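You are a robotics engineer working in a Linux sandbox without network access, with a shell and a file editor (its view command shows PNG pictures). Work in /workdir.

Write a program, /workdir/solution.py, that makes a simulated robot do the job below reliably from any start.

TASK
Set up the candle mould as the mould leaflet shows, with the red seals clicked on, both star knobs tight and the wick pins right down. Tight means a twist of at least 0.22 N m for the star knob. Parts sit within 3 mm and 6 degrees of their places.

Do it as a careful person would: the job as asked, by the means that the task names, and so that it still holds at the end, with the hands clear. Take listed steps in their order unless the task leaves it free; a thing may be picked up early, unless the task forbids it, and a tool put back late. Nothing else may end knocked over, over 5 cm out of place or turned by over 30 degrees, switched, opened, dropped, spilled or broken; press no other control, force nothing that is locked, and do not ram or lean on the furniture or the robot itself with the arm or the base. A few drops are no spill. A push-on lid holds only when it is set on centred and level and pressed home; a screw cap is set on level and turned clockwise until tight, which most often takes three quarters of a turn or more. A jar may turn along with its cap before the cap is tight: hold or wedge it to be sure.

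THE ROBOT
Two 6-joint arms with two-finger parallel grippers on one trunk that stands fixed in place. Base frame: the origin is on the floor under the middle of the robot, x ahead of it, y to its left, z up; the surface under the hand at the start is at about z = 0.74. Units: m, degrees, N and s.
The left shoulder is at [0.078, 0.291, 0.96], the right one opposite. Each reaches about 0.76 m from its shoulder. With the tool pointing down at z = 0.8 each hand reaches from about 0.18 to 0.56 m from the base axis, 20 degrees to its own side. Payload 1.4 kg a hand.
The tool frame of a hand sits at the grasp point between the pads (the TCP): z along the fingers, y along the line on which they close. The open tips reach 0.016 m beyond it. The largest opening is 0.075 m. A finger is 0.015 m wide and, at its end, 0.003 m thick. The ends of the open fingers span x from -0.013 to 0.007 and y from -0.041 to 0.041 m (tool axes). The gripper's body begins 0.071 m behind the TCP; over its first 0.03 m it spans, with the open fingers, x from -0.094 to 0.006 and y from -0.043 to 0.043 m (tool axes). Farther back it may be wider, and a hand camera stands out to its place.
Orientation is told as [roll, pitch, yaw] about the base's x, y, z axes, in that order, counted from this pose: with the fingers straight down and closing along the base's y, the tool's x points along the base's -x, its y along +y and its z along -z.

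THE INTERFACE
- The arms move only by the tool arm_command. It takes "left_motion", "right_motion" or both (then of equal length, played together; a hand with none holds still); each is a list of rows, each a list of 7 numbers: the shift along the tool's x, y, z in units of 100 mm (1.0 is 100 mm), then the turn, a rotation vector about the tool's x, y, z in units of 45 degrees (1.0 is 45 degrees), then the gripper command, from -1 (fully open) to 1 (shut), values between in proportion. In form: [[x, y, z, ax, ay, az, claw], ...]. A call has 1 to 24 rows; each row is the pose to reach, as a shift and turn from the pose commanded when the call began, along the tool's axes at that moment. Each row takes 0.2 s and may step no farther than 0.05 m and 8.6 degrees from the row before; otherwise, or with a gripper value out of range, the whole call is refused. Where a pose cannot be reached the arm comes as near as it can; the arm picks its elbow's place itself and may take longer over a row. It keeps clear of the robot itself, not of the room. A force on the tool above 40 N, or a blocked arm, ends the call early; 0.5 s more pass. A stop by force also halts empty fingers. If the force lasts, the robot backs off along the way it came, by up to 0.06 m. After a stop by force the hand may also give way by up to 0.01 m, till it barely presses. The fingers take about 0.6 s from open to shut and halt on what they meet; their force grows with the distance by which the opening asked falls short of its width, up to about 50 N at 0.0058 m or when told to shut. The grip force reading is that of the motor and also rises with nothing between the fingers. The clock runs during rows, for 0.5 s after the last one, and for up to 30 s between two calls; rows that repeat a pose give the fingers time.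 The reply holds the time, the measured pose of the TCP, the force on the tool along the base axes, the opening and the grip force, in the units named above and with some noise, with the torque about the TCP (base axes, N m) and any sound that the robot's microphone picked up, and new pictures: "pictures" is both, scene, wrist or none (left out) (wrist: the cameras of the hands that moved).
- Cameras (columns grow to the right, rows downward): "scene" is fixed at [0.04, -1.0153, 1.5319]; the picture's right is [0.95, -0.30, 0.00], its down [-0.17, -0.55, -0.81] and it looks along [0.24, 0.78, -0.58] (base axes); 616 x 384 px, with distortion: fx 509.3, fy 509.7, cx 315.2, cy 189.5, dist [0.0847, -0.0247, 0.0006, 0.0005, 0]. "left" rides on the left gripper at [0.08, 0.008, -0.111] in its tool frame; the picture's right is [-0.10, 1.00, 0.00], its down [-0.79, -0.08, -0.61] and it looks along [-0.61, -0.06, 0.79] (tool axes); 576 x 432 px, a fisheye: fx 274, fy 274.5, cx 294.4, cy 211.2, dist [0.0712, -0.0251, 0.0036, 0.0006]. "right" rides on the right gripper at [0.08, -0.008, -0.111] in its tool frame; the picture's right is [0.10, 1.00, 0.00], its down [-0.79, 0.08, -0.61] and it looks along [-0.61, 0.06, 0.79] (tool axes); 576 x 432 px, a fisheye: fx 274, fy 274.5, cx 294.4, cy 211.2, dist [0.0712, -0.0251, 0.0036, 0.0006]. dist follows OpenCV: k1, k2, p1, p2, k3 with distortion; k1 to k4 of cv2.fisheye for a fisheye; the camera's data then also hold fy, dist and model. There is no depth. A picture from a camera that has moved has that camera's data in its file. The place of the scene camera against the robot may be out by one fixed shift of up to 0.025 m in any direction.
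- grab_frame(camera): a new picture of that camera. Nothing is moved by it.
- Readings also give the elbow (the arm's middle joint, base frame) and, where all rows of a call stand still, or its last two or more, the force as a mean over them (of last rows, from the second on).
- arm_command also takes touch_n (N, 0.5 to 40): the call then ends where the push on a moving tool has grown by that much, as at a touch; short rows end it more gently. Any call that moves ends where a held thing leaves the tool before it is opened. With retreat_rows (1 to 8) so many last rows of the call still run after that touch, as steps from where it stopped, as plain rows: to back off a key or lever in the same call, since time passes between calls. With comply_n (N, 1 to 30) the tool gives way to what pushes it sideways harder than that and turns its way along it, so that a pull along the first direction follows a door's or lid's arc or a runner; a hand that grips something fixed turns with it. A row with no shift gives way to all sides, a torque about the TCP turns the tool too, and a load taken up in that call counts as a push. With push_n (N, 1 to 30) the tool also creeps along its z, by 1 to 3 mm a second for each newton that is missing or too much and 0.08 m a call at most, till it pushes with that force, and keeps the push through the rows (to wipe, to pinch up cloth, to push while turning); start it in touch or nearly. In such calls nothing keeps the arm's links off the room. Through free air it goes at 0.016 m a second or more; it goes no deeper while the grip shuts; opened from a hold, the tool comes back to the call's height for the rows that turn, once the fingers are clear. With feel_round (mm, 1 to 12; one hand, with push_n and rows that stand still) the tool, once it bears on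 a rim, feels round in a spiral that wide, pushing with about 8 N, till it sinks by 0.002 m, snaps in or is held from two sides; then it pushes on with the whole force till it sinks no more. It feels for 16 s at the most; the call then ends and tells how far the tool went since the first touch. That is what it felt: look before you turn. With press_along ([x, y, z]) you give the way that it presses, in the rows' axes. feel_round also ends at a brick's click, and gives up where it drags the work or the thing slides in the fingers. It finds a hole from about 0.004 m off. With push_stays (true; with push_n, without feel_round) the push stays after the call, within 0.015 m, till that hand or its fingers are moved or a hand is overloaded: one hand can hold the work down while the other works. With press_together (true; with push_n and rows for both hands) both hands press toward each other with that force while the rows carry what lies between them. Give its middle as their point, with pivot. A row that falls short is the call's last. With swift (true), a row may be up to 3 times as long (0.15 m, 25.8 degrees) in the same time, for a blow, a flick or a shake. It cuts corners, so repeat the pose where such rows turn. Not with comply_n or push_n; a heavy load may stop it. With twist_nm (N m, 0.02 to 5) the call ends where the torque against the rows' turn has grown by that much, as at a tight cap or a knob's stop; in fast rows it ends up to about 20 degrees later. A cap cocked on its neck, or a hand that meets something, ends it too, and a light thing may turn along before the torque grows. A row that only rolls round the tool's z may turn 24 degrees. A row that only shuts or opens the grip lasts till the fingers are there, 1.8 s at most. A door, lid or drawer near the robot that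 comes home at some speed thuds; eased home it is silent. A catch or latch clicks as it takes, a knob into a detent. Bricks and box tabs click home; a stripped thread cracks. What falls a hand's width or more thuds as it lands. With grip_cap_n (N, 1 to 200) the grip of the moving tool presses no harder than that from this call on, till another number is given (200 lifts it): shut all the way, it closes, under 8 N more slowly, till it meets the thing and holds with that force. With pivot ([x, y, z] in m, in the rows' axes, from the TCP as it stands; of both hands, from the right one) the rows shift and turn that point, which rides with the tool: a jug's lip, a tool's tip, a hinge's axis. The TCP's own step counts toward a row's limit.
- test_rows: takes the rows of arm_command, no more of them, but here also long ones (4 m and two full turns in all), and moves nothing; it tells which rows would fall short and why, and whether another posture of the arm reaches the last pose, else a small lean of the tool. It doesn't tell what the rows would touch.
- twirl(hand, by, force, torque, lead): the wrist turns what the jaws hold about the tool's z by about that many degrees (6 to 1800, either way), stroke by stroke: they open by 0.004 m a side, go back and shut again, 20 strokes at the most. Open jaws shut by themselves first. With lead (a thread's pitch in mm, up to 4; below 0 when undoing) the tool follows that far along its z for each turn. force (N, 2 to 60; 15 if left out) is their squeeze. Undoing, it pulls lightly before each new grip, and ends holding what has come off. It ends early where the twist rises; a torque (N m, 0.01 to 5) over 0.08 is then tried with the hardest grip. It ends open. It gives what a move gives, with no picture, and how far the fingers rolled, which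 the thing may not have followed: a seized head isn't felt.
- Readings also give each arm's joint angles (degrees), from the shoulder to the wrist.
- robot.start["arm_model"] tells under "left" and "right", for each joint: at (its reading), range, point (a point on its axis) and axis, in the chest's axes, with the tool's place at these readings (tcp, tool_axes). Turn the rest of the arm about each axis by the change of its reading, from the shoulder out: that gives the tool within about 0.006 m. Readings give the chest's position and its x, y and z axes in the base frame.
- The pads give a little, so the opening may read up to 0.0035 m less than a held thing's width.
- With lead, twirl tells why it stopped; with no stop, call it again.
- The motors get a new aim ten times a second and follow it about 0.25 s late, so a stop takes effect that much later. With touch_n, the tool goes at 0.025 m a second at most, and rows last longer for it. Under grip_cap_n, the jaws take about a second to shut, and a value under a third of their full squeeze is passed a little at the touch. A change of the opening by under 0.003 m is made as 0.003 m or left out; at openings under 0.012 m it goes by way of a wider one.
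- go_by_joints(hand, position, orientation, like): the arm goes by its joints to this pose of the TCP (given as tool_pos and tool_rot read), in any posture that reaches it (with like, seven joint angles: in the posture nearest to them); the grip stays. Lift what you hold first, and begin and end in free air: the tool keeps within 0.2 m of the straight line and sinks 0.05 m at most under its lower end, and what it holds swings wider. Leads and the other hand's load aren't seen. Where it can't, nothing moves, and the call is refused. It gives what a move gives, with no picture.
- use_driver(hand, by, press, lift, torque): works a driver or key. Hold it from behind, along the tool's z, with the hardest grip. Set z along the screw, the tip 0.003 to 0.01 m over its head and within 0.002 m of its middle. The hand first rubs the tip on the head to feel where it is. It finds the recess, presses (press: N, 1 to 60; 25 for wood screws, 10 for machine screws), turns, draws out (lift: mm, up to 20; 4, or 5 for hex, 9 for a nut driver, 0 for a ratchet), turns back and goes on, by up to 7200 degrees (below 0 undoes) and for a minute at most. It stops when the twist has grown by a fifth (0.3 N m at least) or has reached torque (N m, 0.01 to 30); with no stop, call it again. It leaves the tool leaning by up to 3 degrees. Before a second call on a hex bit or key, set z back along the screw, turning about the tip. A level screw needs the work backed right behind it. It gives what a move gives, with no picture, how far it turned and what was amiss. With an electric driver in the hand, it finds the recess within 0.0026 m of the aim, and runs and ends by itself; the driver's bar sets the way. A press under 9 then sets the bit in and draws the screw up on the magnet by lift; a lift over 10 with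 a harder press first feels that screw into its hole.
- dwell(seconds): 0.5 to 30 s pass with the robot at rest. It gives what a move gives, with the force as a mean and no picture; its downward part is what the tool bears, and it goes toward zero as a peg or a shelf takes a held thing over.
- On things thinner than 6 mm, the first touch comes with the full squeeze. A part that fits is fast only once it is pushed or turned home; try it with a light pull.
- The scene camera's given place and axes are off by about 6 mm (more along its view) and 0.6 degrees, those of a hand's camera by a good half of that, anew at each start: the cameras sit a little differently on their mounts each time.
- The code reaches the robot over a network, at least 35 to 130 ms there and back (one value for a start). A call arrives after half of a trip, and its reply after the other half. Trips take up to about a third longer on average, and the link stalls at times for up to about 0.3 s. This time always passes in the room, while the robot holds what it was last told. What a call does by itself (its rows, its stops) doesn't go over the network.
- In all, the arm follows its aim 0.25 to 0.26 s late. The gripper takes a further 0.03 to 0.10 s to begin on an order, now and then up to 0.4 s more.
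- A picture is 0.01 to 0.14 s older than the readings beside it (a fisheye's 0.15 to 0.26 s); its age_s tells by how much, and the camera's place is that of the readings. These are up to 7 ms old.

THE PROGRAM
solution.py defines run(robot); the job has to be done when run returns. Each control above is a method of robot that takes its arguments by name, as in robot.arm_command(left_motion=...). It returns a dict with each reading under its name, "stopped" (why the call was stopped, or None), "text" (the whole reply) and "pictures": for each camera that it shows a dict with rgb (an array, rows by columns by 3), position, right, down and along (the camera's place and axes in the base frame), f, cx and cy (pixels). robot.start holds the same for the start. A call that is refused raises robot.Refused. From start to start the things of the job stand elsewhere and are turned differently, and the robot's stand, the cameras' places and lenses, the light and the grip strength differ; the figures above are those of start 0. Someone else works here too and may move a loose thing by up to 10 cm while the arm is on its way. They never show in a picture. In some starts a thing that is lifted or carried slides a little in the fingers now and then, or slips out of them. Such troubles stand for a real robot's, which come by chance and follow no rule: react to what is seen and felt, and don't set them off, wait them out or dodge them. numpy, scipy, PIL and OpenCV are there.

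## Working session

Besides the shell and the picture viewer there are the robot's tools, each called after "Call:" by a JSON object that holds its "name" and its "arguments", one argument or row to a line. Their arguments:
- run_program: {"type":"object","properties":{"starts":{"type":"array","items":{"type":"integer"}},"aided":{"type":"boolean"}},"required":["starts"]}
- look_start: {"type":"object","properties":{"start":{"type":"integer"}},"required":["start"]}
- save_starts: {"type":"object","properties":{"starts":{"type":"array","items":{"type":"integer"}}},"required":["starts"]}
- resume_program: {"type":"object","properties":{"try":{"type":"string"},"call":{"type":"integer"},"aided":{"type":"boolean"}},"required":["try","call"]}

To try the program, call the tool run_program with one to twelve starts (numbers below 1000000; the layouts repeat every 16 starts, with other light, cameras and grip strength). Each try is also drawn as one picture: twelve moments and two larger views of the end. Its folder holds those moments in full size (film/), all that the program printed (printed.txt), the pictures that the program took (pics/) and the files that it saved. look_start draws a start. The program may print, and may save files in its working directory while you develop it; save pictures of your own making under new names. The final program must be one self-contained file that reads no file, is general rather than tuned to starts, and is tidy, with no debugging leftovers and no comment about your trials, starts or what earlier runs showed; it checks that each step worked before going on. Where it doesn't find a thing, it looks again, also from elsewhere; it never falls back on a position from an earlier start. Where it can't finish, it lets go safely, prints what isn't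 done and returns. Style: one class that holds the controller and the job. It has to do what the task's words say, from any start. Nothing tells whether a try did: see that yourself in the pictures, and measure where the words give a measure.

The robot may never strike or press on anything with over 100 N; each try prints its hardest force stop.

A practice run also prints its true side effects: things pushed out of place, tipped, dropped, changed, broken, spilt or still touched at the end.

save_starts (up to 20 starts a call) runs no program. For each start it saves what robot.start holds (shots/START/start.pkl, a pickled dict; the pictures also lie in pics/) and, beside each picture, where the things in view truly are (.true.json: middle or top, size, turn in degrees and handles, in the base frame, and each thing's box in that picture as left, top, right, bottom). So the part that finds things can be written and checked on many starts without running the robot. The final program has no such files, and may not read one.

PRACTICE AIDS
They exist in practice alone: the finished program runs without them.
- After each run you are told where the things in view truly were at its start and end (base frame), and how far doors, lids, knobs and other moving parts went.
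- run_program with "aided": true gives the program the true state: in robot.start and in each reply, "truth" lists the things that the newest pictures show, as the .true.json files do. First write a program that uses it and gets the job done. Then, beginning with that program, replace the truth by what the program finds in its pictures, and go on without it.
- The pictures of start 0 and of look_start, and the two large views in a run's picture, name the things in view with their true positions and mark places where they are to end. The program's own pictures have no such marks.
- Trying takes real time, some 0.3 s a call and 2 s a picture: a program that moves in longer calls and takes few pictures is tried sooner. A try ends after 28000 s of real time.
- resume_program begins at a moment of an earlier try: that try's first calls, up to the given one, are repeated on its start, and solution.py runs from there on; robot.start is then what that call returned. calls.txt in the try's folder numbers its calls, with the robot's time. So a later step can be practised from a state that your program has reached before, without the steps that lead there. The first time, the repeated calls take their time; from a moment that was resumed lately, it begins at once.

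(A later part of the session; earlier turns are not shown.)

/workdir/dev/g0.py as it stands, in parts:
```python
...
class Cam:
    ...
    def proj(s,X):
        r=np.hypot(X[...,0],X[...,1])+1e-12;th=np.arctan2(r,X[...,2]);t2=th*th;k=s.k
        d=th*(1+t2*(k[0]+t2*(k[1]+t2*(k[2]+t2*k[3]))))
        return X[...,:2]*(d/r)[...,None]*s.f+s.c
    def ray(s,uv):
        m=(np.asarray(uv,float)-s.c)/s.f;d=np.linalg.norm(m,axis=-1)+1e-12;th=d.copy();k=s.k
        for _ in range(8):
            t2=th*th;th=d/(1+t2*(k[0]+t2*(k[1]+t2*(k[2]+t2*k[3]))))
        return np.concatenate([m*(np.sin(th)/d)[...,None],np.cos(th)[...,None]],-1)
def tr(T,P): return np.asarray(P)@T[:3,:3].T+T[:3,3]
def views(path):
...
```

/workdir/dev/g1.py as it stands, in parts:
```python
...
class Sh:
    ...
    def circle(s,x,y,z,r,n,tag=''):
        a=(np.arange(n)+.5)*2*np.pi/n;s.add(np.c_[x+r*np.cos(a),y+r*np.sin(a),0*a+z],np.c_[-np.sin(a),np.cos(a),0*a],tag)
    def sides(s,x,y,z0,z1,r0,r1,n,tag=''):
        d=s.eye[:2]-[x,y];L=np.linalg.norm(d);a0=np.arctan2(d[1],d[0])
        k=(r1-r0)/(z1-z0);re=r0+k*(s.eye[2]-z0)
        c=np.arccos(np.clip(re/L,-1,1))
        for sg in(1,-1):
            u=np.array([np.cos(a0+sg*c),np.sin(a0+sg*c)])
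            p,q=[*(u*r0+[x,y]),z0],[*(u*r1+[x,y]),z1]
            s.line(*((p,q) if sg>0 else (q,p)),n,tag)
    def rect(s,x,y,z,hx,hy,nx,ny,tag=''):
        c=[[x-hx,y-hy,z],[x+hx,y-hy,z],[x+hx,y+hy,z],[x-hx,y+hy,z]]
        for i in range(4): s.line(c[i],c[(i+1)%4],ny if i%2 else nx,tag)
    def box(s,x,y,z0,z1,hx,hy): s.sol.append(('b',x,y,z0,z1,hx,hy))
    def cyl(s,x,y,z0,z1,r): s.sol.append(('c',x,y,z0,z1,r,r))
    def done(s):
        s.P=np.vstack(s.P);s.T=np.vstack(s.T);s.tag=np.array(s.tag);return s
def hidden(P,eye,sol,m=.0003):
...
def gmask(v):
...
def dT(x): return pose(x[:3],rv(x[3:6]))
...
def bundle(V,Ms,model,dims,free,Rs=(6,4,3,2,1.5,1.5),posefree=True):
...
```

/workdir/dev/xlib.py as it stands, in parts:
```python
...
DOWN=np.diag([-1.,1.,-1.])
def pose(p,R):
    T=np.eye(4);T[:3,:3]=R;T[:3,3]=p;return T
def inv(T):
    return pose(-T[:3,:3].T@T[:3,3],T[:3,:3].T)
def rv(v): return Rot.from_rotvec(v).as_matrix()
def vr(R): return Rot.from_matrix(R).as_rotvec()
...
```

Call:
{"name": "run_program", "arguments": {
  "starts": [0,4,7,9],
  "aided": true
}}

```text
start 0: the program ran to its end; ended at 121 s after 143 calls; force stops 0; side effects: none; picture: runs/004_start0/film.png
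truly, at the start (base frame, m): mould tube middle [0.54, -0.013, 0.78], turned -60.0 degrees; wick pin middle [0.506, -0.248, 0.811], turned -63.0 degrees; mould tube middle [0.541, -0.106, 0.78], turned -84.0 degrees; wick pin middle [0.525, -0.29, 0.811], turned -63.0 degrees; pouring plate middle [0.27, 0.066, 0.747], turned -79.0 degrees; wick bar middle [0.319, -0.181, 0.746], turned -111.0 degrees; mould seal middle [0.475, 0.108, 0.75], turned 161.0 degrees; star knob middle [0.431, -0.255, 0.75], turned -90.0 degrees; mould seal middle [0.377, 0.076, 0.75], turned 3.0 degrees; star knob middle [0.407, -0.376, 0.75], turned -54.0 degrees; mould base middle [0.435, -0.075, 0.806], turned -90.0 degrees; pin block middle [0.515, -0.269, 0.762], turned -63.0 degrees; mould leaflet middle [0.711, -0.075, 0.873], turned -84.0 degrees; brass link middle [0.513, 0.463, 0.76], turned -90.0 degrees
truly, at the end (base frame, m): mould tube middle [0.54, -0.013, 0.78], turned -60.0 degrees; wick pin middle [0.506, -0.248, 0.811], turned -63.0 degrees; mould tube middle [0.541, -0.106, 0.78], turned -84.0 degrees; wick pin middle [0.525, -0.29, 0.811], turned -63.0 degrees; pouring plate middle [0.27, 0.066, 0.747], turned -79.0 degrees; wick bar middle [0.319, -0.181, 0.746], turned -111.0 degrees; mould seal middle [0.475, 0.108, 0.75], turned 161.0 degrees; star knob middle [0.431, -0.255, 0.75], turned -90.0 degrees; mould seal middle [0.377, 0.076, 0.75], turned 3.0 degrees; star knob middle [0.407, -0.376, 0.75], turned -54.0 degrees; mould base middle [0.435, -0.075, 0.806], turned -90.0 degrees; pin block middle [0.515, -0.269, 0.762], turned -63.0 degrees; mould leaflet middle [0.711, -0.075, 0.873], turned -84.0 degrees; scrap tray middle [0.42, -0.51, 0.752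], turned -90.0 degrees
[10.3962 25.3718 75.7675 80.7014 88.1734 14.826 ] [10.4, 25.1, 0.0, 75.8, 80.4, 87.9, 14.4]
[ 9.3578 26.7927 80.6517 65.6648 86.7141 11.8213] [9.5, 26.8, 0.0, 80.3, 66.2, 87.2, 12.2]
 right t 46.2 pos [ 0.329  -0.3017  0.9298] err mm [-1.  -1.7 -0.2] rot [-0.3  0.1  0.2] F [1.4, 0.7, -0.1] [-0.01, -0.01, 0.02] w 0.0531 0.2 None
 right t 48.0 pos [ 0.3295 -0.3011  0.93  ] err mm [-0.5 -1.1  0. ] rot [-0.1 -0.   0.3] F [-0.9, 1.1, 0.8] [0.02, 0.03, -0.01] w 0.0301 0.1 None
 right t 49.8 pos [ 0.3294 -0.3006  0.93  ] err mm [-0.6 -0.6  0. ] rot [-0.2  0.1  0. ] F [-1.4, -0.6, 0.3] [-0.04, -0.01, -0.02] w 0.015 0.0 None
 right t 51.6 pos [ 0.3295 -0.2998  0.93  ] err mm [-0.5  0.2  0. ] rot [-0.2  0.1  0.2] F [-0.7, -0.2, -0.8] [-0.01, -0.02, 0.01] w 0.0 38.8 None
 right t 53.5 pos [ 0.33   -0.3001  0.9301] err mm [ 0.  -0.1  0.1] rot [-0.2 -0.   0.1] F [-0.3, -0.7, -0.3] [-0.01, 0.0, 0.0] w 0.0749 0.1 None
[ 51.7194  45.8418  45.5452  84.1706  98.7132 -43.6573] [51.8, 45.8, 0.0, 45.5, 84.1, 98.6, -43.4]
[45.8797 39.3753 63.8739 75.6503 87.2905 35.7989] [45.9, 39.5, 0.0, 63.8, 75.8, 87.5, 35.5]
 left t 97.6 pos [0.3298 0.0999 0.9296] err mm [-0.2 -0.1 -0.4] rot [-0.1  0.2  0. ] F [1.2, -1.0, 0.0] [0.0, 0.02, 0.01] w 0.0531 0.0 None
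 left t 99.4 pos [0.3297 0.0999 0.9294] err mm [-0.3 -0.1 -0.6] rot [-0.1  0.2  0. ] F [0.7, -0.7, 0.8] [0.03, 0.01, 0.01] w 0.0301 0.1 None
 left t 101.1 pos [0.3296 0.1    0.9298] err mm [-0.4  0.  -0.2] rot [-0.1  0.3  0. ] F [-0.1, -0.2, -0.7] [0.01, 0.0, -0.02] w 0.015 0.0 None
 left t 102.9 pos [0.3297 0.1    0.9297] err mm [-0.3  0.  -0.3] rot [-0.1  0.3  0.1] F [-0.1, -0.6, 0.0] [-0.02, 0.02, -0.03] w 0.0 38.5 None
 left t 104.9 pos [0.3298 0.1001 0.9296] err mm [-0.2  0.1 -0.4] rot [-0.1  0.3  0.1] F [0.3, -0.5, 0.6] [0.02, 0.0, 0.05] w 0.0749 0.0 None

start 4: the program ran to its end; ended at 106 s after 124 calls; force stops 0; side effects: none; picture: runs/004_start4/film.png
truly, at the start (base frame, m): mould tube middle [0.561, -0.182, 0.78], turned -97.0 degrees; wick pin middle [0.559, -0.444, 0.811], turned -87.0 degrees; mould tube middle [0.306, -0.283, 0.78], turned -37.0 degrees; wick pin middle [0.56, -0.491, 0.811], turned -87.0 degrees; pouring plate middle [0.302, -0.091, 0.747], turned -90.0 degrees; wick bar middle [0.319, -0.452, 0.746], turned 84.0 degrees; mould seal middle [0.418, 0.042, 0.75], turned 39.0 degrees; star knob middle [0.548, -0.348, 0.75], turned -112.0 degrees; mould seal middle [0.532, -0.07, 0.75], turned 79.0 degrees; star knob middle [0.373, -0.453, 0.75], turned -95.0 degrees; scrap tray middle [0.42, -0.66, 0.752], turned -90.0 degrees; mould base middle [0.435, -0.225, 0.806], turned -90.0 degrees; wing nut middle [0.46, -0.776, 0.885], turned -90.0 degrees; pin block middle [0.56, -0.467, 0.762], turned -87.0 degrees; brass link middle [0.513, 0.313, 0.76], turned -90.0 degrees
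truly, at the end (base frame, m): mould tube middle [0.561, -0.182, 0.78], turned -97.0 degrees; wick pin middle [0.559, -0.444, 0.811], turned -87.0 degrees; mould tube middle [0.306, -0.283, 0.78], turned -37.0 degrees; wick pin middle [0.56, -0.491, 0.811], turned -87.0 degrees; pouring plate middle [0.302, -0.091, 0.747], turned -90.0 degrees; wick bar middle [0.319, -0.452, 0.746], turned 84.0 degrees; mould seal middle [0.418, 0.042, 0.75], turned 39.0 degrees; star knob middle [0.548, -0.348, 0.75], turned -112.0 degrees; mould seal middle [0.532, -0.07, 0.75], turned 79.0 degrees; star knob middle [0.373, -0.453, 0.75], turned -95.0 degrees; brass link middle [0.513, 0.313, 0.76], turned -90.0 degrees; brass link middle [0.513, 0.357, 0.76], turned -90.0 degrees; mould base middle [0.435, -0.225, 0.806], turned -90.0 degrees; scrap tray middle [0.42, -0.66, 0.752], turned -90.0 degrees; pin block middle [0.56, -0.467, 0.762], turned -87.0 degrees; brass link middle [0.585, 0.313, 0.76], turned -90.0 degrees
[ 4.3754 33.7202 73.7001 69.7205 97.0288  3.5741] [4.5, 33.6, 0.0, 73.7, 69.6, 97.0, 3.3]
[ 36.4088   5.3146 103.8776  54.0005  93.3031  33.9312] [36.5, 5.5, 0.0, 103.8, 54.1, 93.3, 33.5]
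 right t 46.3 pos [ 0.3302 -0.3005  0.9308] err mm [ 0.2 -0.5  0.8] rot [-0.1 -0.1  0.3] F [0.1, 0.6, 0.0] [0.02, 0.0, 0.03] w 0.053 0.1 None
 right t 48.1 pos [ 0.3298 -0.2998  0.9306] err mm [-0.2  0.2  0.6] rot [-0.2 -0.   0.1] F [0.2, 0.0, 0.1] [-0.01, -0.01, 0.02] w 0.0299 0.0 None
 right t 49.8 pos [ 0.3297 -0.2998  0.9307] err mm [-0.3  0.2  0.7] rot [-0.2 -0.   0.1] F [-0.1, -0.1, -0.7] [0.02, 0.03, 0.02] w 0.015 0.1 None
 right t 51.6 pos [ 0.3297 -0.2999  0.9307] err mm [-0.3  0.1  0.7] rot [-0.2 -0.   0.1] F [-0.1, 0.1, 0.1] [-0.02, -0.03, 0.01] w 0.0 44.0 None
 right t 53.6 pos [ 0.3297 -0.2999  0.9307] err mm [-0.3  0.1  0.7] rot [-0.2 -0.   0.1] F [0.1, 0.0, -0.2] [0.01, -0.03, -0.04] w 0.075 0.0 None
[56.9545 50.2206 45.756  56.6628 94.2589 -2.9134] [56.9, 49.8, 0.0, 46.2, 56.3, 93.9, -2.8]
[ 58.246   34.826   71.2513  50.9089  94.9329 -11.3101] [58.3, 35.1, 0.0, 71.2, 51.2, 94.9, -10.9]
 left t 97.7 pos [0.3301 0.1001 0.9291] err mm [ 0.1  0.1 -0.9] rot [ 0.   0.  -0.3] F [1.4, 0.1, 0.0] [-0.02, -0.01, -0.01] w 0.053 0.1 None
 left t 99.5 pos [0.3304 0.1002 0.9292] err mm [ 0.4  0.2 -0.8] rot [0. 0. 0.] F [-0.5, -0.1, -0.7] [-0.01, -0.01, -0.01] w 0.0299 0.1 None
 left t 101.2 pos [0.3309 0.1002 0.9294] err mm [ 0.9  0.2 -0.6] rot [-0.1 -0.1 -0. ] F [-1.1, 0.7, -0.8] [-0.03, -0.03, -0.01] w 0.015 0.0 None
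 left t 103.0 pos [0.3306 0.0998 0.9295] err mm [ 0.6 -0.2 -0.5] rot [-0.1 -0.1 -0.1] F [0.1, -0.2, -0.2] [0.01, 0.0, -0.02] w 0.0 44.1 None
 left t 105.0 pos [0.3305 0.1001 0.9292] err mm [ 0.5  0.1 -0.8] rot [-0.  -0.1 -0.1] F [-1.1, -0.4, -0.4] [0.0, 0.0, 0.0] w 0.075 0.2 None

start 7: the program ran to its end; ended at 112 s after 124 calls; force stops 0; side effects: none; picture: runs/004_start7/film.png
truly, at the start (base frame, m): mould tube middle [0.616, -0.061, 0.78], turned 150.0 degrees; wick pin middle [0.616, -0.236, 0.811], turned -117.0 degrees; mould tube middle [0.395, -0.118, 0.78], turned 119.0 degrees; wick pin middle [0.594, -0.277, 0.811], turned -117.0 degrees; pouring plate middle [0.311, -0.037, 0.747], turned -92.0 degrees; wick bar middle [0.399, -0.302, 0.746], turned 119.0 degrees; mould seal middle [0.567, 0.156, 0.75], turned -179.0 degrees; star knob middle [0.529, -0.24, 0.75], turned -94.0 degrees; mould seal middle [0.482, 0.096, 0.75], turned -143.0 degrees; star knob middle [0.525, -0.335, 0.75], turned -67.0 degrees; wing nut middle [0.51, -0.626, 0.885], turned -90.0 degrees; scrap tray middle [0.47, -0.51, 0.752], turned -90.0 degrees; mould base middle [0.485, -0.075, 0.806], turned -90.0 degrees; reed cap middle [0.51, -0.755, 0.863], turned -90.0 degrees; rusty reed middle [0.51, -0.755, 0.815], turned -90.0 degrees; loom beater middle [0.51, -0.755, 0.813], turned -90.0 degrees
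truly, at the end (base frame, m): mould tube middle [0.616, -0.061, 0.78], turned 150.0 degrees; wick pin middle [0.616, -0.236, 0.811], turned -117.0 degrees; mould tube middle [0.395, -0.118, 0.78], turned 119.0 degrees; wick pin middle [0.594, -0.277, 0.811], turned -117.0 degrees; pouring plate middle [0.311, -0.037, 0.747], turned -92.0 degrees; wick bar middle [0.399, -0.302, 0.746], turned 119.0 degrees; mould seal middle [0.567, 0.156, 0.75], turned -179.0 degrees; star knob middle [0.529, -0.24, 0.75], turned -94.0 degrees; mould seal middle [0.482, 0.096, 0.75], turned -143.0 degrees; star knob middle [0.525, -0.335, 0.75], turned -67.0 degrees; scrap tray middle [0.47, -0.51, 0.752], turned -90.0 degrees; wing nut middle [0.51, -0.626, 0.885], turned -90.0 degrees; brass link middle [0.563, 0.463, 0.76], turned -90.0 degrees; brass link middle [0.563, 0.507, 0.76], turned -90.0 degrees; reed cap middle [0.51, -0.755, 0.863], turned -90.0 degrees
[29.9289 28.0811 70.4601 67.6496 94.3665 86.2922] [30.0, 28.1, 0.0, 70.3, 67.7, 94.4, 86.2]
[13.2253 25.689  72.3114 72.2543 93.4791  6.014 ] [13.2, 25.9, 0.0, 72.3, 71.9, 93.7, 6.4]
 right t 48.8 pos [ 0.3291 -0.3007  0.9299] err mm [-0.9 -0.7 -0.1] rot [-0.1  0.1 -0.2] F [1.5, -0.1, -0.2] [-0.04, -0.04, -0.02] w 0.0529 0.0 None
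 right t 50.6 pos [ 0.3292 -0.3002  0.9299] err mm [-0.8 -0.2 -0.1] rot [-0.2  0.1 -0.1] F [-0.4, 0.0, -0.4] [-0.01, -0.02, 0.06] w 0.03 0.1 None
 right t 52.4 pos [ 0.3294 -0.2998  0.9302] err mm [-0.6  0.2  0.2] rot [-0.2  0.1  0. ] F [-0.9, -0.7, -1.0] [0.03, -0.01, 0.01] w 0.015 0.1 None
 right t 54.2 pos [ 0.3301 -0.3003  0.9303] err mm [ 0.1 -0.3  0.3] rot [-0.2  0.  -0.1] F [-1.9, 0.7, -0.2] [-0.04, -0.02, 0.0] w 0.0 39.9 None
 right t 56.2 pos [ 0.33   -0.3004  0.9304] err mm [ 0.  -0.4  0.4] rot [-0.2  0.  -0.1] F [-0.1, 1.5, -0.2] [-0.01, 0.01, 0.01] w 0.0748 0.2 None
[ 30.1278  37.312   54.6212  67.443   79.1942 -62.5327] [30.2, 37.0, 0.0, 55.1, 66.8, 79.5, -62.3]
[32.9807 49.5813 39.5943 82.371  90.0104 18.4623] [32.9, 49.8, 0.0, 38.8, 82.7, 89.5, 18.3]
 left t 103.0 pos [0.3296 0.1001 0.9289] err mm [-0.4  0.1 -1.1] rot [-0.1  0.2 -0.2] F [2.1, -1.0, 0.1] [-0.01, 0.0, -0.03] w 0.0529 0.1 None
 left t 104.8 pos [0.3294 0.1003 0.9292] err mm [-0.6  0.3 -0.8] rot [-0.1  0.3 -0.2] F [-0.6, -0.9, -0.6] [0.0, 0.01, -0.01] w 0.03 0.1 None
 left t 106.6 pos [0.3306 0.0997 0.9304] err mm [ 0.6 -0.3  0.4] rot [-0.2  0.1 -0.1] F [-1.3, 0.1, -0.1] [0.01, 0.0, 0.02] w 0.015 0.1 None
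 left t 108.4 pos [0.3299 0.1    0.9298] err mm [-0.1  0.  -0.2] rot [-0.1  0.2 -0.1] F [0.8, -0.9, 0.4] [0.01, 0.04, 0.0] w 0.0 39.9 None
 left t 110.5 pos [0.33   0.1001 0.9298] err mm [ 0.   0.1 -0.2] rot [-0.1  0.3 -0.1] F [0.1, 0.0, -0.3] [-0.01, 0.0, 0.01] w 0.075 0.0 None

start 9: the program ran to its end; ended at 110 s after 124 calls; force stops 0; side effects: none; picture: runs/004_start9/film.png
truly, at the start (base frame, m): mould tube middle [0.536, 0.156, 0.78], turned -94.0 degrees; wick pin middle [0.573, -0.237, 0.811], turned -102.0 degrees; mould tube middle [0.543, -0.092, 0.78], turned -104.0 degrees; wick pin middle [0.561, -0.282, 0.811], turned -102.0 degrees; pouring plate middle [0.294, -0.249, 0.747], turned 91.0 degrees; wick bar middle [0.303, 0.011, 0.746], turned 81.0 degrees; mould seal middle [0.439, 0.165, 0.75], turned -102.0 degrees; star knob middle [0.364, -0.234, 0.75], turned -92.0 degrees; mould seal middle [0.52, 0.026, 0.75], turned -93.0 degrees; star knob middle [0.467, -0.294, 0.75], turned -112.0 degrees; scrap tray middle [0.42, -0.51, 0.752], turned -90.0 degrees; mould base middle [0.435, -0.075, 0.806], turned -90.0 degrees; reed cap middle [0.46, -0.755, 0.863], turned -90.0 degrees; rusty reed middle [0.46, -0.755, 0.815], turned -90.0 degrees; loom beater middle [0.46, -0.755, 0.813], turned -90.0 degrees; pin block middle [0.567, -0.259, 0.762], turned -102.0 degrees
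truly, at the end (base frame, m): mould tube middle [0.536, 0.156, 0.78], turned -94.0 degrees; wick pin middle [0.573, -0.237, 0.811], turned -102.0 degrees; mould tube middle [0.543, -0.092, 0.78], turned -104.0 degrees; wick pin middle [0.561, -0.282, 0.811], turned -102.0 degrees; pouring plate middle [0.294, -0.249, 0.747], turned 91.0 degrees; wick bar middle [0.303, 0.011, 0.746], turned 81.0 degrees; mould seal middle [0.439, 0.165, 0.75], turned -102.0 degrees; star knob middle [0.364, -0.234, 0.75], turned -92.0 degrees; mould seal middle [0.52, 0.026, 0.75], turned -93.0 degrees; star knob middle [0.467, -0.294, 0.75], turned -112.0 degrees; scrap tray middle [0.42, -0.51, 0.752], turned -90.0 degrees; wing nut middle [0.46, -0.626, 0.885], turned -90.0 degrees; brass link middle [0.513, 0.463, 0.76], turned -90.0 degrees; brass link middle [0.513, 0.507, 0.76], turned -90.0 degrees; reed cap middle [0.46, -0.755, 0.863], turned -90.0 degrees; pin block middle [0.567, -0.259, 0.762], turned -102.0 degrees
[ 29.0431  28.6165  70.856   66.0321 101.67    -4.9363] [29.0, 28.5, 0.0, 70.8, 66.0, 101.2, -5.3]
[ 33.4267  -0.3468 118.8667  37.3622  87.7334 -30.5833] [33.3, -0.2, 0.0, 118.6, 37.7, 87.9, -30.0]
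 right t 47.9 pos [ 0.3296 -0.3001  0.9296] err mm [-0.4 -0.1 -0.4] rot [-0.2  0.3 -0.2] F [1.7, -0.7, 0.2] [-0.02, 0.03, -0.05] w 0.053 0.1 None
 right t 49.7 pos [ 0.3293 -0.3002  0.9299] err mm [-0.7 -0.2 -0.1] rot [-0.1  0.2 -0.4] F [1.1, -0.5, 0.4] [-0.02, -0.02, -0.02] w 0.03 0.1 None
 right t 51.5 pos [ 0.3295 -0.2999  0.9299] err mm [-0.5  0.1 -0.1] rot [-0.1  0.2 -0.2] F [-2.2, 0.0, -0.4] [-0.01, 0.0, -0.02] w 0.015 0.1 None
 right t 53.1 pos [ 0.3294 -0.2999  0.9299] err mm [-0.6  0.1 -0.1] rot [-0.1  0.2 -0.2] F [-0.6, 0.5, 0.0] [-0.02, -0.01, -0.01] w 0.0 40.5 None
 right t 55.1 pos [ 0.3294 -0.2997  0.93  ] err mm [-0.6  0.3  0. ] rot [-0.1  0.2 -0.2] F [-1.1, -0.3, 0.4] [-0.01, -0.01, 0.01] w 0.0748 0.0 None
[32.357  29.3214 69.9257 73.655  96.7924 49.517 ] [32.3, 29.1, 0.0, 70.1, 73.5, 96.4, 49.4]
[ 40.7279  46.7228  36.0439  85.5896  88.5226 -24.1254] [40.7, 46.9, 0.0, 35.6, 86.0, 88.6, -23.9]
 left t 101.6 pos [0.3305 0.0991 0.9297] err mm [ 0.5 -0.9 -0.3] rot [-0.2 -0.1 -0.2] F [1.3, -0.7, 0.1] [-0.05, 0.01, -0.03] w 0.053 0.0 None
 left t 103.4 pos [0.3301 0.0998 0.9292] err mm [ 0.1 -0.2 -0.8] rot [-0.1  0.  -0.1] F [1.6, -1.4, -0.7] [0.01, -0.01, -0.02] w 0.03 0.2 None
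 left t 105.2 pos [0.3301 0.0997 0.9295] err mm [ 0.1 -0.3 -0.5] rot [-0.1  0.1 -0.1] F [-0.8, -0.1, -0.5] [0.02, 0.0, 0.02] w 0.015 0.1 None
 left t 106.8 pos [0.3303 0.0997 0.9294] err mm [ 0.3 -0.3 -0.6] rot [-0.1  0.1 -0.1] F [-0.2, 0.4, -0.2] [0.0, -0.03, 0.0] w 0.0 40.6 None
 left t 108.8 pos [0.3302 0.0996 0.9295] err mm [ 0.2 -0.4 -0.5] rot [-0.1  0.1 -0.1] F [0.3, 0.1, 0.5] [-0.01, 0.02, 0.01] w 0.075 0.1 None
```

```bash
cd /workdir; python3 - <<'E'
import sys;sys.path.insert(0,'dev')
from g1 import *
V=views('runs/004_start0/log.pkl');print(len(V))
ims=[]
for v in V[-6:]:
    im=(255*(v.rgb/255.)**.6).astype(np.uint8)[...,::-1]
    ims.append(cv2.resize(im[40:300,150:430],None,fx=2,fy=2,interpolation=cv2.INTER_CUBIC))
cv2.imwrite('v/a.png',np.vstack([np.hstack(ims[:3]),np.hstack(ims[3:])]))
V=views('runs/004_start9/log.pkl')
ims=[]
for v in [V[24],V[21],V[23],V[-1]]:
    im=(255*(v.rgb/255.)**.6).astype(np.uint8)[...,::-1]
    ims.append(cv2.resize(im[140:400,70:500],None,fx=2,fy=2,interpolation=cv2.INTER_CUBIC))
cv2.imwrite('v/b.png',np.vstack([np.hstack(ims[:2]),np.hstack(ims[2:])]))
E
```

```text
54
```

View /workdir/v/a.png

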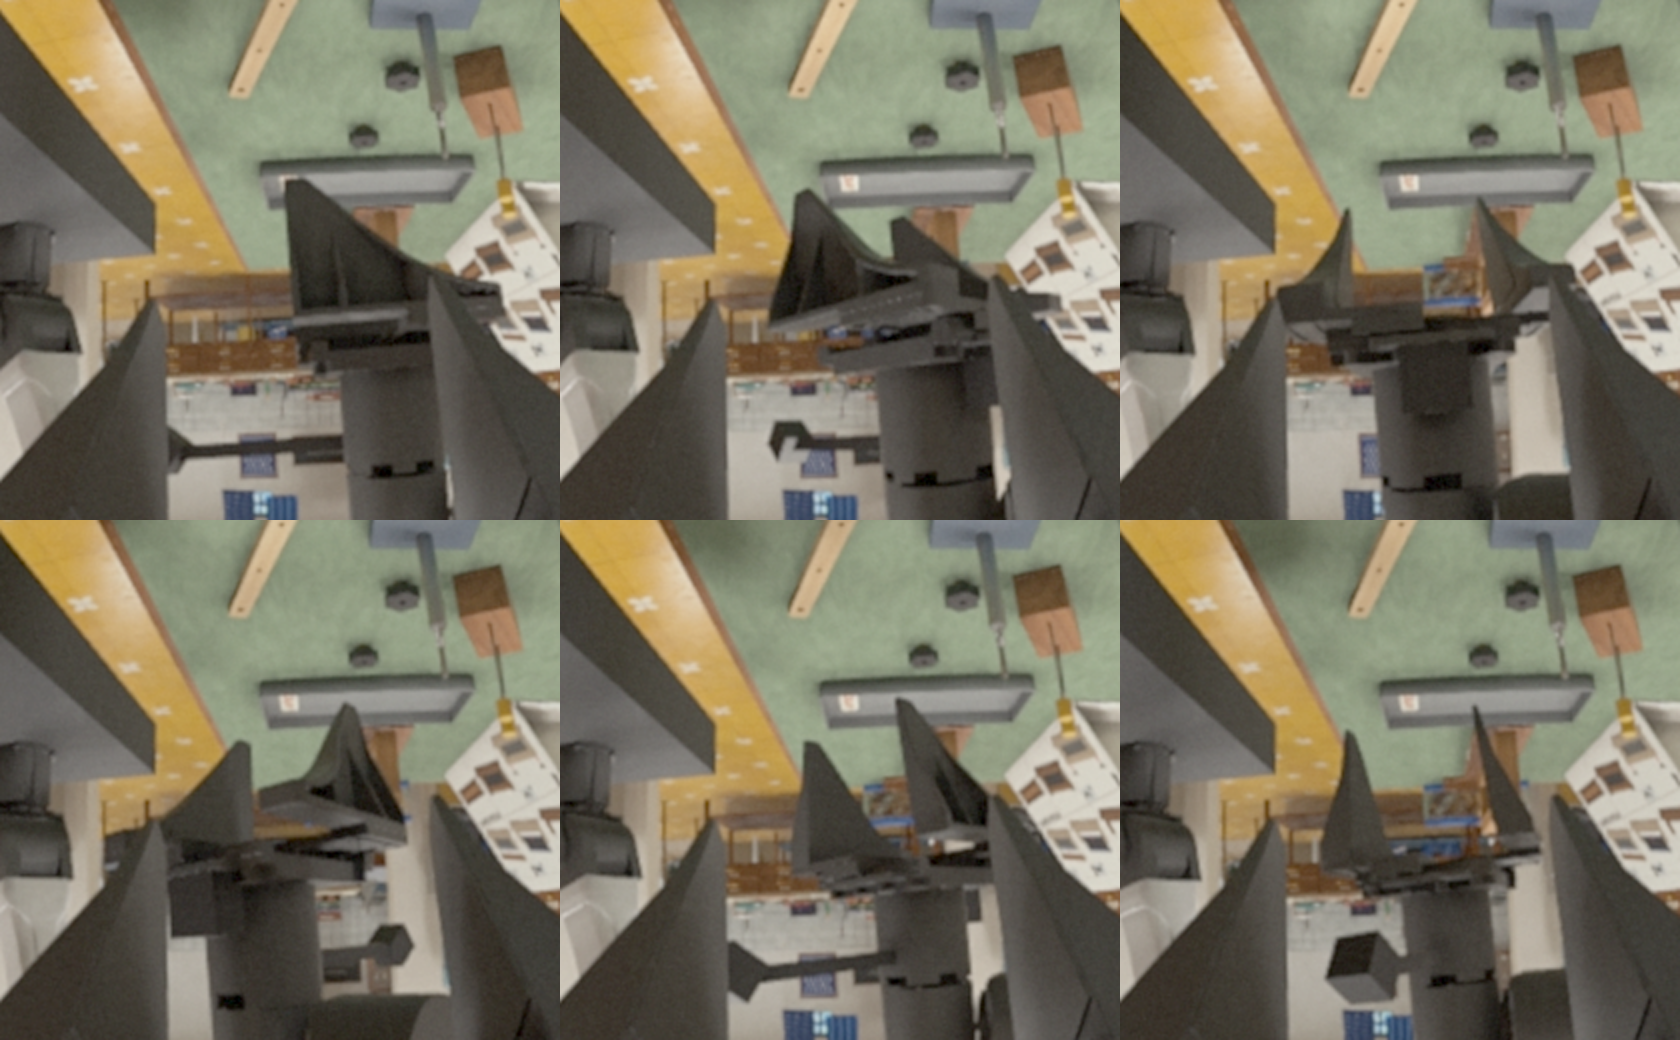

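View /workdir/v/b.png

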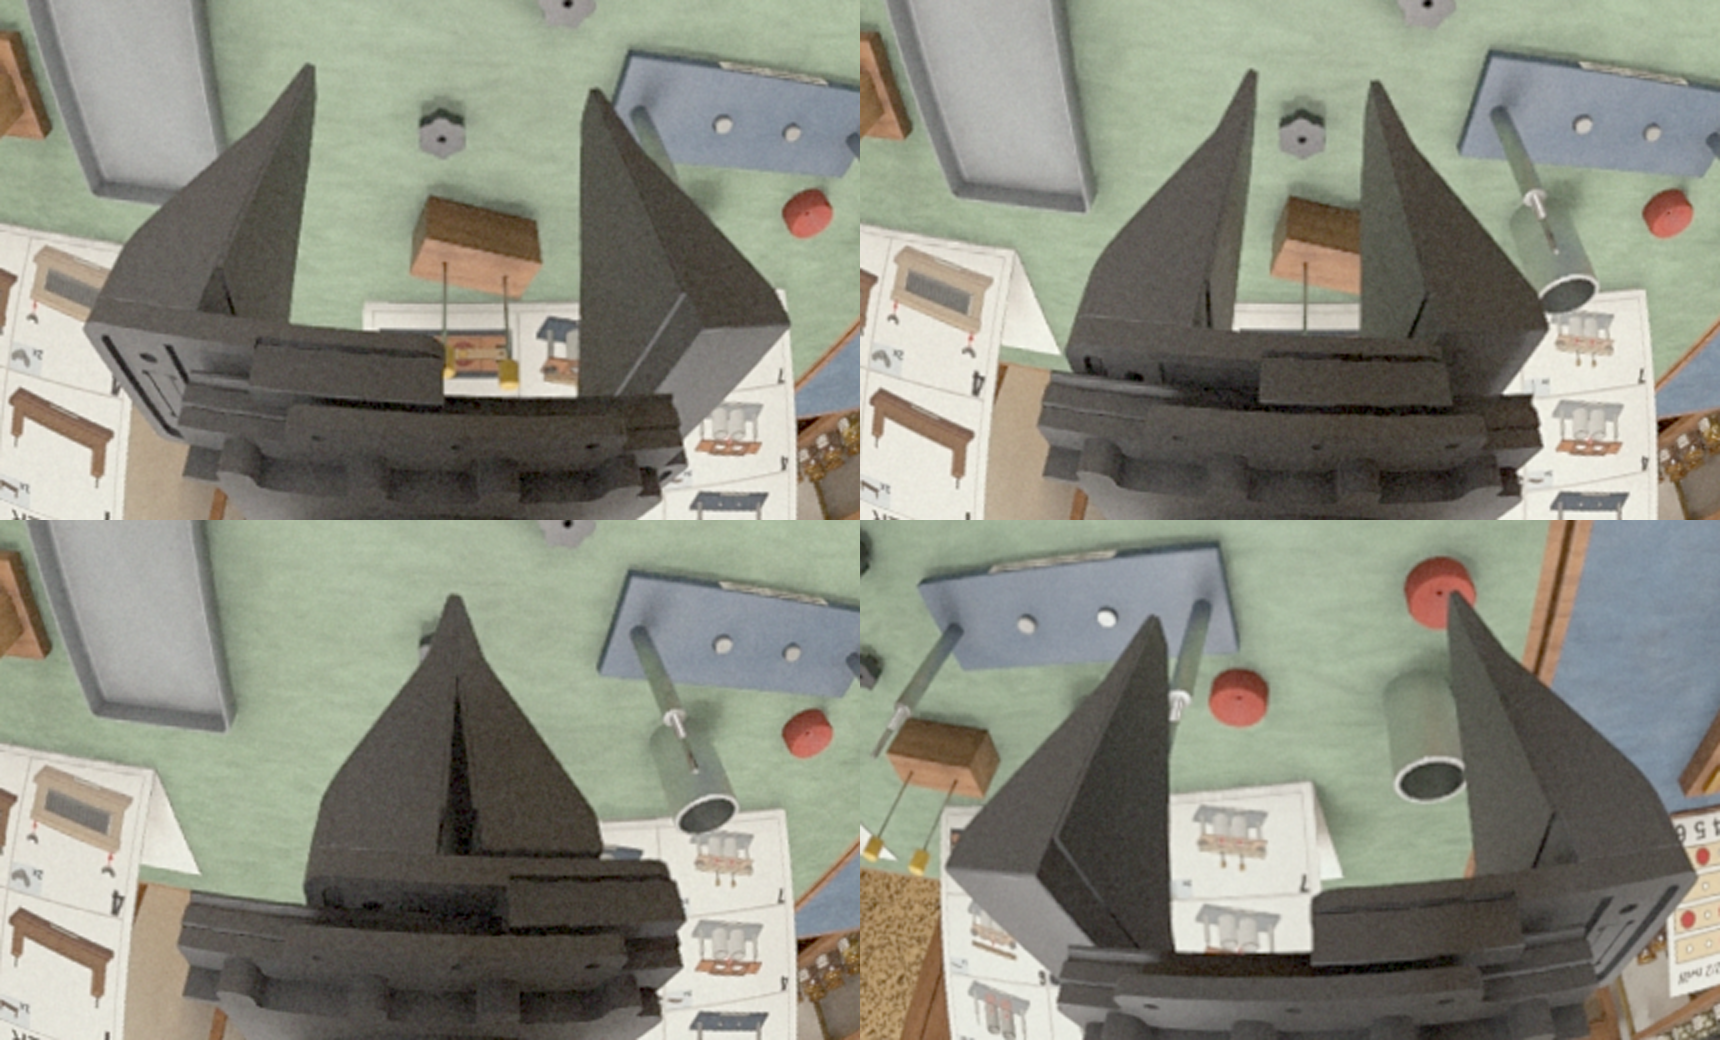

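```bash
cd /workdir; cat > dev/c1.py <<'E'
from g1 import *
import g1
def prep(v):
    gmask(v)
    if hasattr(v,'wb'): return
    f=v.rgb.astype(np.float32);mat=(f[...,1]>1.08*f[...,0])&(f[...,1]>1.08*f[...,2])&(f[...,1]>60)
    v.mat=np.median(v.lin[mat],0);v.wb=(v.lin/v.mat).astype(np.float32)
CUE={'blue':np.array([0,-1,1.]),'red':np.array([1,-1,0.]),'dark':np.array([0,-1.,0]),'light':np.array([0,1.,0])}
def match2(v,M,sh,R):
    prep(v);m=v.gm;u=v.proj(tr(M,sh.P));t=v.proj(tr(M,sh.P+1e-4*sh.T))-u;t/=np.linalg.norm(t,axis=1)[:,None]+1e-12;n=np.c_[t[:,1],-t[:,0]]
    ui=np.clip(np.round(u).astype(int),0,[575,431]);ok=(m[ui[:,1],ui[:,0]]==0)&~hidden(sh.P,sh.eye,sh.sol)
    s=np.arange(-R-1,R+1.01,.25);pr=0
    for o in(-1,0,1):
        g=(u[:,None]+s[None,:,None]*n[:,None]+o*t[:,None]).astype(np.float32);pr=pr+cv2.remap(v.wb,g[...,0],g[...,1],cv2.INTER_CUBIC)/3
    D=pr[:,4:]-pr[:,:-4];G=np.linalg.norm(D,axis=2)/1.7
    for c,w in CUE.items():
        k=sh.tag==c;G[k]=D[k]@w
    s=s[2:-2]
    pk=np.zeros_like(G,bool);pk[:,1:-1]=(G[:,1:-1]>=G[:,2:])&(G[:,1:-1]>G[:,:-2])
    W=G*pk*np.exp(-.5*(s/(R*.7))**2);j=np.clip(W.argmax(1),1,len(s)-2);i=np.arange(len(j))
    a,b,c=G[i,j-1],G[i,j],G[i,j+1];d=s[j]+.25*np.clip(.5*(a-c)/(a-2*b+c-1e-9),-1,1)
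    w=np.clip(W[i,j]/.08,0,1)*ok*(W[i,j]>.02)
    if R>3.5: w=w*np.isin(sh.tag,list(CUE))
    return u+d[:,None]*n,n,w,u,ok
g1.match=match2
BD=dict(hx=.04,hy=.11,h=.012,sy=.03,sr=.0057,sh=.017,py=.093,r1=.0065,z1=.092,r2=.003,z2=.1085,r3=.0022,z3=.133)
def base(eye,d):
    s=Sh(eye);s.rect(0,0,d['h'],d['hx'],d['hy'],20,50,'blue');s.box(0,0,0,d['h'],d['hx'],d['hy'])
    for g in(-1,1):
        s.circle(0,g*d['sy'],d['sh'],d['sr'],20,'light');s.cyl(0,g*d['sy'],0,d['sh'],d['sr'])
        y=g*d['py'];s.sides(0,y,d['h'],d['z1'],d['r1'],d['r1'],20);s.cyl(0,y,0,d['z1'],d['r1']);s.circle(0,y,d['z1'],d['r1'],16,'light')
        s.sides(0,y,d['z1'],d['z2'],d['r2'],d['r2'],6);s.cyl(0,y,0,d['z2'],d['r2'])
        s.sides(0,y,d['z2'],d['z3']-.004,d['r3'],d['r3'],8);s.cyl(0,y,0,d['z3']-.004,d['r3'])
    return s.done()
def coarse2(v,M,sh,R=35):
    prep(v);g=v.wb@CUE['blue'].astype(np.float32);g=cv2.GaussianBlur(np.clip(g,0,.2),(0,0),2.5);gx=cv2.Sobel(g,cv2.CV_32F,1,0)/8;gy=cv2.Sobel(g,cv2.CV_32F,0,1)/8
    u=v.proj(tr(M,sh.P));t=v.proj(tr(M,sh.P+1e-4*sh.T))-u;t/=np.linalg.norm(t,axis=1)[:,None]+1e-12
    ok=~hidden(sh.P,sh.eye,sh.sol)&(sh.tag=='blue');S=np.zeros((2*R+1,2*R+1));gx[v.gm>0]=0;gy[v.gm>0]=0
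    for p,q in zip(u[ok],t[ok]):
        if not(0<p[0]<576 and 0<p[1]<432): continue
        a=cv2.getRectSubPix(gx,(2*R+1,2*R+1),tuple(p));b=cv2.getRectSubPix(gy,(2*R+1,2*R+1),tuple(p));S+=a*q[1]-b*q[0]
    j,i=np.unravel_index(S.argmax(),S.shape);c=u[ok].mean(0)
    a=v.ray(c);b=v.ray(c+[i-R,j-R]);return pose([0,0,0],rv(np.cross(a,b)))@M
if __name__=='__main__':
  out={}
  for st,b in {0:(.435,-.075),4:(.435,-.225),7:(.485,-.075),9:(.435,-.075)}.items():
    VV=views(f'runs/004_start{st}/log.pkl');B=pose([*b,.74],np.eye(3))
    for h,V in(('right',VV[2:20]),('left',VV[25:43])):
        Ms=[inv(v.T)@B for v in V];Ms=[coarse2(v,M,base(inv(M)[:3,3],BD)) for v,M in zip(V,Ms)]
        Ms,d,rr=bundle(V,Ms,base,BD,[],Rs=(14,10,6,4,3,2))
        _,d,rr=bundle(V,Ms,base,BD,['hx','hy','h','sr','sh','sy','r1','z1','r2','r3'],Rs=(2,1.5,1.5));Ms=_
        print(st,h,{k:round(float(x)*1e3,1) for k,x in d.items()});print(np.round(rr,2))
        out[st,h]=[(v.q,v.T,B@inv(M),r) for v,M,r in zip(V,Ms,rr)]
  pickle.dump(out,open('dev/c1.pkl','wb'))
E
time python3 dev/c1.py
```

```text
0 right {'hx': 38.7, 'hy': 108.5, 'h': 12.9, 'sy': 30.0, 'sr': 5.5, 'sh': 19.1, 'py': 93.0, 'r1': 6.4, 'z1': 94.2, 'r2': 2.8, 'z2': 108.5, 'r3': 2.2, 'z3': 133.0}
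[0.13 0.13 0.26 0.16 0.13 0.14 0.17 0.1  0.15 0.15 0.14 0.19 0.19 0.15 0.53 0.14 0.12 0.15]
0 left {'hx': 38.7, 'hy': 108.7, 'h': 13.2, 'sy': 29.9, 'sr': 5.4, 'sh': 18.6, 'py': 93.0, 'r1': 6.4, 'z1': 94.3, 'r2': 2.9, 'z2': 108.5, 'r3': 2.2, 'z3': 133.0}
[0.15 0.17 0.17 0.19 0.17 0.15 0.17 0.15 0.17 0.16 0.22 0.17 0.14 0.2  0.15 0.24 0.19 0.17]
4 right {'hx': 38.9, 'hy': 108.6, 'h': 12.8, 'sy': 30.0, 'sr': 5.6, 'sh': 18.5, 'py': 93.0, 'r1': 6.4, 'z1': 93.0, 'r2': 2.6, 'z2': 108.5, 'r3': 2.2, 'z3': 133.0}
[0.18 0.19 0.22 0.16 0.24 0.23 0.3  0.2  0.19 0.21 0.16 0.24 0.2  0.2  0.21 0.18 0.23 0.24]
4 left {'hx': 39.0, 'hy': 109.2, 'h': 12.9, 'sy': 29.9, 'sr': 5.4, 'sh': 18.0, 'py': 93.0, 'r1': 6.5, 'z1': 93.5, 'r2': 2.4, 'z2': 108.5, 'r3': 2.2, 'z3': 133.0}
[0.22 0.16 0.19 0.2  0.2  0.17 0.3  0.24 0.19 0.21 0.17 0.17 0.16 0.25 0.19 0.18 0.19 0.17]
7 right {'hx': 39.0, 'hy': 108.9, 'h': 12.5, 'sy': 30.0, 'sr': 5.6, 'sh': 17.6, 'py': 93.0, 'r1': 6.4, 'z1': 92.2, 'r2': 2.7, 'z2': 108.5, 'r3': 2.3, 'z3': 133.0}
[0.26 0.17 0.29 0.21 0.18 0.19 0.18 0.18 0.18 0.2  0.17 0.19 0.22 0.21 0.21 0.2  0.21 0.16]
7 left {'hx': 38.8, 'hy': 108.7, 'h': 13.4, 'sy': 30.0, 'sr': 5.5, 'sh': 18.8, 'py': 93.0, 'r1': 6.4, 'z1': 93.3, 'r2': 2.7, 'z2': 108.5, 'r3': 2.2, 'z3': 133.0}
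[0.16 0.2  0.16 0.18 0.18 0.18 0.2  0.18 0.19 0.24 0.22 0.23 0.17 0.19 0.17 0.31 0.24 0.18]
9 right {'hx': 38.8, 'hy': 108.7, 'h': 12.8, 'sy': 30.0, 'sr': 5.5, 'sh': 18.5, 'py': 93.0, 'r1': 6.4, 'z1': 93.5, 'r2': 2.8, 'z2': 108.5, 'r3': 2.3, 'z3': 133.0}
[0.16 0.2  0.19 0.23 0.16 0.17 0.17 0.18 0.21 0.18 0.16 0.19 0.29 0.25 0.15 0.16 0.22 0.18]
9 left {'hx': 38.8, 'hy': 108.7, 'h': 12.4, 'sy': 30.0, 'sr': 5.5, 'sh': 18.0, 'py': 93.0, 'r1': 6.4, 'z1': 93.1, 'r2': 2.7, 'z2': 108.5, 'r3': 2.3, 'z3': 133.0}
[0.17 0.16 0.37 0.17 0.15 0.17 0.18 0.13 0.19 0.18 0.15 0.17 0.18 0.17 0.22 0.19 0.41 0.16]
real	0m26.801s
user	0m26.735s
sys	0m0.232s
```

```bash
cd /workdir; cat >> dev/g0.py <<'E'
def fk(h,q):
    s=1 if h=='left' else -1;q=np.radians(q)
    a=q[1]+q[2]+q[3]-np.pi;Ry=lambda t:rv([0,t,0])
    W=np.array([.02,0,0])+Ry(q[1])@[0,0,.264]+Ry(q[1]+q[2]-np.pi/2)@[.245,0,.06]+Ry(a)@[0,0,-.074]
    Z=rv([0,0,-s*q[0]]);M=Z@Ry(a)@rv([s*(q[4]-np.pi/2),0,0])@rv([0,0,s*q[5]])
    return pose(Z@W+[.06,.3*s,.96]-M@[.044,0,.1663],M@DOWN)
def torques(h,q):
    # gravity torque about each joint, rough masses
    s=1 if h=='left' else -1;r=np.radians(q);a=r[1]+r[2]+r[3]-np.pi;Ry=lambda t:rv([0,t,0])
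    e=Ry(r[1])@[0,0,.264];w=e+Ry(r[1]+r[2]-np.pi/2)@[.245,0,.06];W=w+Ry(a)@[0,0,-.074];M=Ry(a)@rv([s*(r[4]-np.pi/2),0,0])
    g=W+M@[0,0,-.06]
    ms=[(1.3,e/2),(1.0,(e+w)/2),(.45,(w+W)/2+Ry(a)@[.02,0,0]),(.95,g)]
    t2=sum(m*p[0] for m,p in ms);t3=sum(m*(p[0]-e[0]) for m,p in ms[1:]);t4=sum(m*(p[0]-w[0]) for m,p in ms[2:])
    t5=.95*s*np.cross(g-W,[0,0,-1])@(Ry(a)@[1,0,0])
    return 9.81*np.array([0,t2,t3,t4,t5,0])
E
cat > dev/c2.py <<'E'
from g1 import *
D=pickle.load(open('dev/c1.pkl','rb'))
for key,L in D.items():
    h=key[1];L=[l for l in L if l[3]<.33]
    Q=[l[0][[0,1,3,4,5,6]] for l in L]
    mounts=[inv(fk(h,q))@l[1] for q,l in zip(Q,L)];mt=np.array([m[:3,3] for m in mounts])
    M0=pose(mt.mean(0),Rot.from_matrix([m[:3,:3] for m in mounts]).mean().as_matrix())
    if key[0]==0:print(M0,mt.std(0))
    tq=[torques(h,q) for q in Q]
    for mode in(0,1):
        def f(x):
            r=[]
            for q,l,t in zip(Q,L,tq):
                qq=q+x[:6]+mode*t*np.r_[0,x[12:16],0]
                P=l[1]@inv(M0)@inv(fk(h,q))@fk(h,qq)@M0@dT(np.r_[x[6:9]*1e-3,np.radians(x[9:12])])
                Bm=pose([.435,-.1,.74],np.eye(3));E=inv(Bm)@P@inv(l[2])@Bm
                r.append(np.r_[E[:3,3]*1e3,np.degrees(vr(E[:3,:3]))*3])
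            return np.r_[np.ravel(r),x[:6]/3*.4,x[6:9]/2*.4,x[9:12]/.3*.4,x[12:16]/1*.4]
        r=least_squares(f,np.zeros(16),loss='soft_l1');R=r.fun[:6*len(L)].reshape(-1,6)
        print(key,mode,np.round(r.x,2),'rms',np.round(np.sqrt((R**2).mean(0))/[1,1,1,3,3,3],2))
E
python3 dev/c2.py
```

```text
[[ 0.0975 -0.7866 -0.6098  0.0796]
 [ 0.9952  0.0775  0.0591 -0.0077]
 [ 0.0008 -0.6126  0.7904 -0.1107]
 [ 0.      0.      0.      1.    ]] [0.0003 0.0008 0.0003]
(0, 'right') 0 [-0.92  1.4  -1.67  3.08  0.24  0.97  3.94  1.02  6.31  0.35 -0.19 -0.36  0.    0.    0.    0.  ] rms [1.93 2.22 1.6  0.36 0.37 0.14]
(0, 'right') 1 [-0.8   2.95 -5.29  3.93  0.25  1.07  3.05 -1.77  8.12  0.27 -0.16 -0.29 -0.13  0.47  0.53 -0.32] rms [1.08 2.1  0.86 0.43 0.31 0.14]
[[-0.0976 -0.7867 -0.6096  0.0804]
 [ 0.9952 -0.0775 -0.0594  0.008 ]
 [-0.0005 -0.6125  0.7905 -0.1099]
 [ 0.      0.      0.      1.    ]] [0.0002 0.0002 0.0002]
(0, 'left') 0 [-0.11  1.84 -1.56  2.58  1.71 -0.17 -0.05  1.43 -2.64  0.23  0.13  0.11  0.    0.    0.    0.  ] rms [0.95 1.56 1.29 0.26 0.54 0.16]
(0, 'left') 1 [-0.12  3.13 -4.26  3.17  1.73 -0.17 -0.4  -0.03 -1.6   0.15  0.13  0.13 -0.11  0.37  0.15  0.14] rms [0.7  1.56 0.53 0.26 0.55 0.16]
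(4, 'right') 0 [-0.02 -0.64  1.67 -1.06 -0.66 -1.46 -0.58  3.72 -3.29 -0.29 -0.3  -0.2   0.    0.    0.    0.  ] rms [1.2  1.32 1.34 0.63 0.65 0.22]
(4, 'right') 1 [ 0.1  -0.78 -1.29 -0.07 -0.47 -1.33 -0.36  0.09 -0.26 -0.33 -0.23 -0.17  0.02  0.37  0.83  0.37] rms [0.68 1.25 1.48 0.59 0.55 0.23]
(4, 'left') 0 [ 0.41  1.1  -0.78  1.64  2.79  1.65  3.28  5.41 -5.36  0.43  0.17 -0.06  0.    0.    0.    0.  ] rms [0.69 0.67 2.23 0.25 0.6  0.18]
(4, 'left') 1 [ 0.4   2.61 -3.5   2.6   2.77  1.65  3.3   3.7  -4.15  0.21  0.15 -0.08 -0.11  0.32 -0.03  1.2 ] rms [0.74 0.67 2.04 0.24 0.57 0.18]
(7, 'right') 0 [ 0.23 -1.17  1.83 -2.69 -1.38  2.32 -4.28 -0.73  0.93 -0.4   0.2   0.44  0.    0.    0.    0.  ] rms [ 1.34 14.14  1.83  1.71  0.71  0.71]
(7, 'right') 1 [ 0.31 -3.6   3.93 -2.65 -1.18  2.4  -3.82 -3.64  5.94 -0.24  0.25  0.47  0.17 -0.39  1.47  1.32] rms [ 1.05 13.9   0.88  1.68  0.71  0.71]
(7, 'left') 0 [-0.34 -0.3   1.17  0.57  0.77  3.06  3.39  2.79 -2.82  0.31 -0.28 -0.49  0.    0.    0.    0.  ] rms [1.23 0.96 1.41 0.28 0.53 0.25]
(7, 'left') 1 [-0.41 -0.18 -2.59  1.68  0.61  2.99  3.15 -1.43  1.76  0.03 -0.21 -0.41 -0.01  0.48  0.82  2.33] rms [0.93 0.83 1.26 0.27 0.47 0.21]
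(9, 'right') 0 [ 0.64 -0.3   0.59 -0.77  1.18  0.01  0.35  0.1  -0.75 -0.21  0.04  0.01  0.    0.    0.    0.  ] rms [0.81 0.89 0.94 0.49 0.45 0.14]
(9, 'right') 1 [ 0.65 -0.83  2.58 -0.41  1.17 -0.    0.38 -2.2   2.32 -0.27  0.03 -0.    0.03 -0.47  0.96  1.53] rms [0.66 0.89 0.83 0.5  0.4  0.15]
(9, 'left') 0 [ 1.72 -0.9   1.23 -2.95  2.02  2.39  0.28 -3.22  4.17 -0.48  0.22  0.11  0.    0.    0.    0.  ] rms [1.81 1.64 2.   0.38 0.43 0.26]
(9, 'left') 1 [ 1.79 -3.87  5.02 -3.41  2.01  2.45  0.78 -5.28 10.36 -0.16  0.2   0.07  0.16 -0.52  0.97  3.57] rms [1.13 1.64 1.05 0.34 0.3  0.24]
```

```bash
cd /workdir; python3 - <<'E'
import sys;sys.path.insert(0,'dev')
from g1 import *
V=views('runs/003_start0/log.pkl')
def crop(v,x,y,w=70,h=50,s=10): return cv2.resize(v.rgb[y:y+h,x:x+w,::-1],None,fx=s,fy=s,interpolation=cv2.INTER_CUBIC)
a=np.vstack([np.hstack([crop(V[8],120,45),crop(V[8],430,80)]),np.hstack([crop(V[8],400,140),crop(V[8],240,100)]),np.hstack([crop(V[8],450,230),crop(V[8],460,280)])])
cv2.imwrite('v/a.png',a)
print(V[8].rgb[158:170,250].T)
print(V[8].rgb[100,135:150].T)
E
```

```text
[[101 101 102  87  96 107 106 106 106 104 105 103]
 [115 116 117 105 116 128 129 130 129 128 128 124]
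 [126 128 126 104 104 108 103 103 102 101 102  99]]
[[106 105 104 108  95  86  95  97  96  96  96  95  94  91  89]
 [129 130 128 129 113 102 109 110 110 108 109 108 107 104 103]
 [101 102 102 111 107 108 121 123 123 120 121 121 119 116 116]]
```

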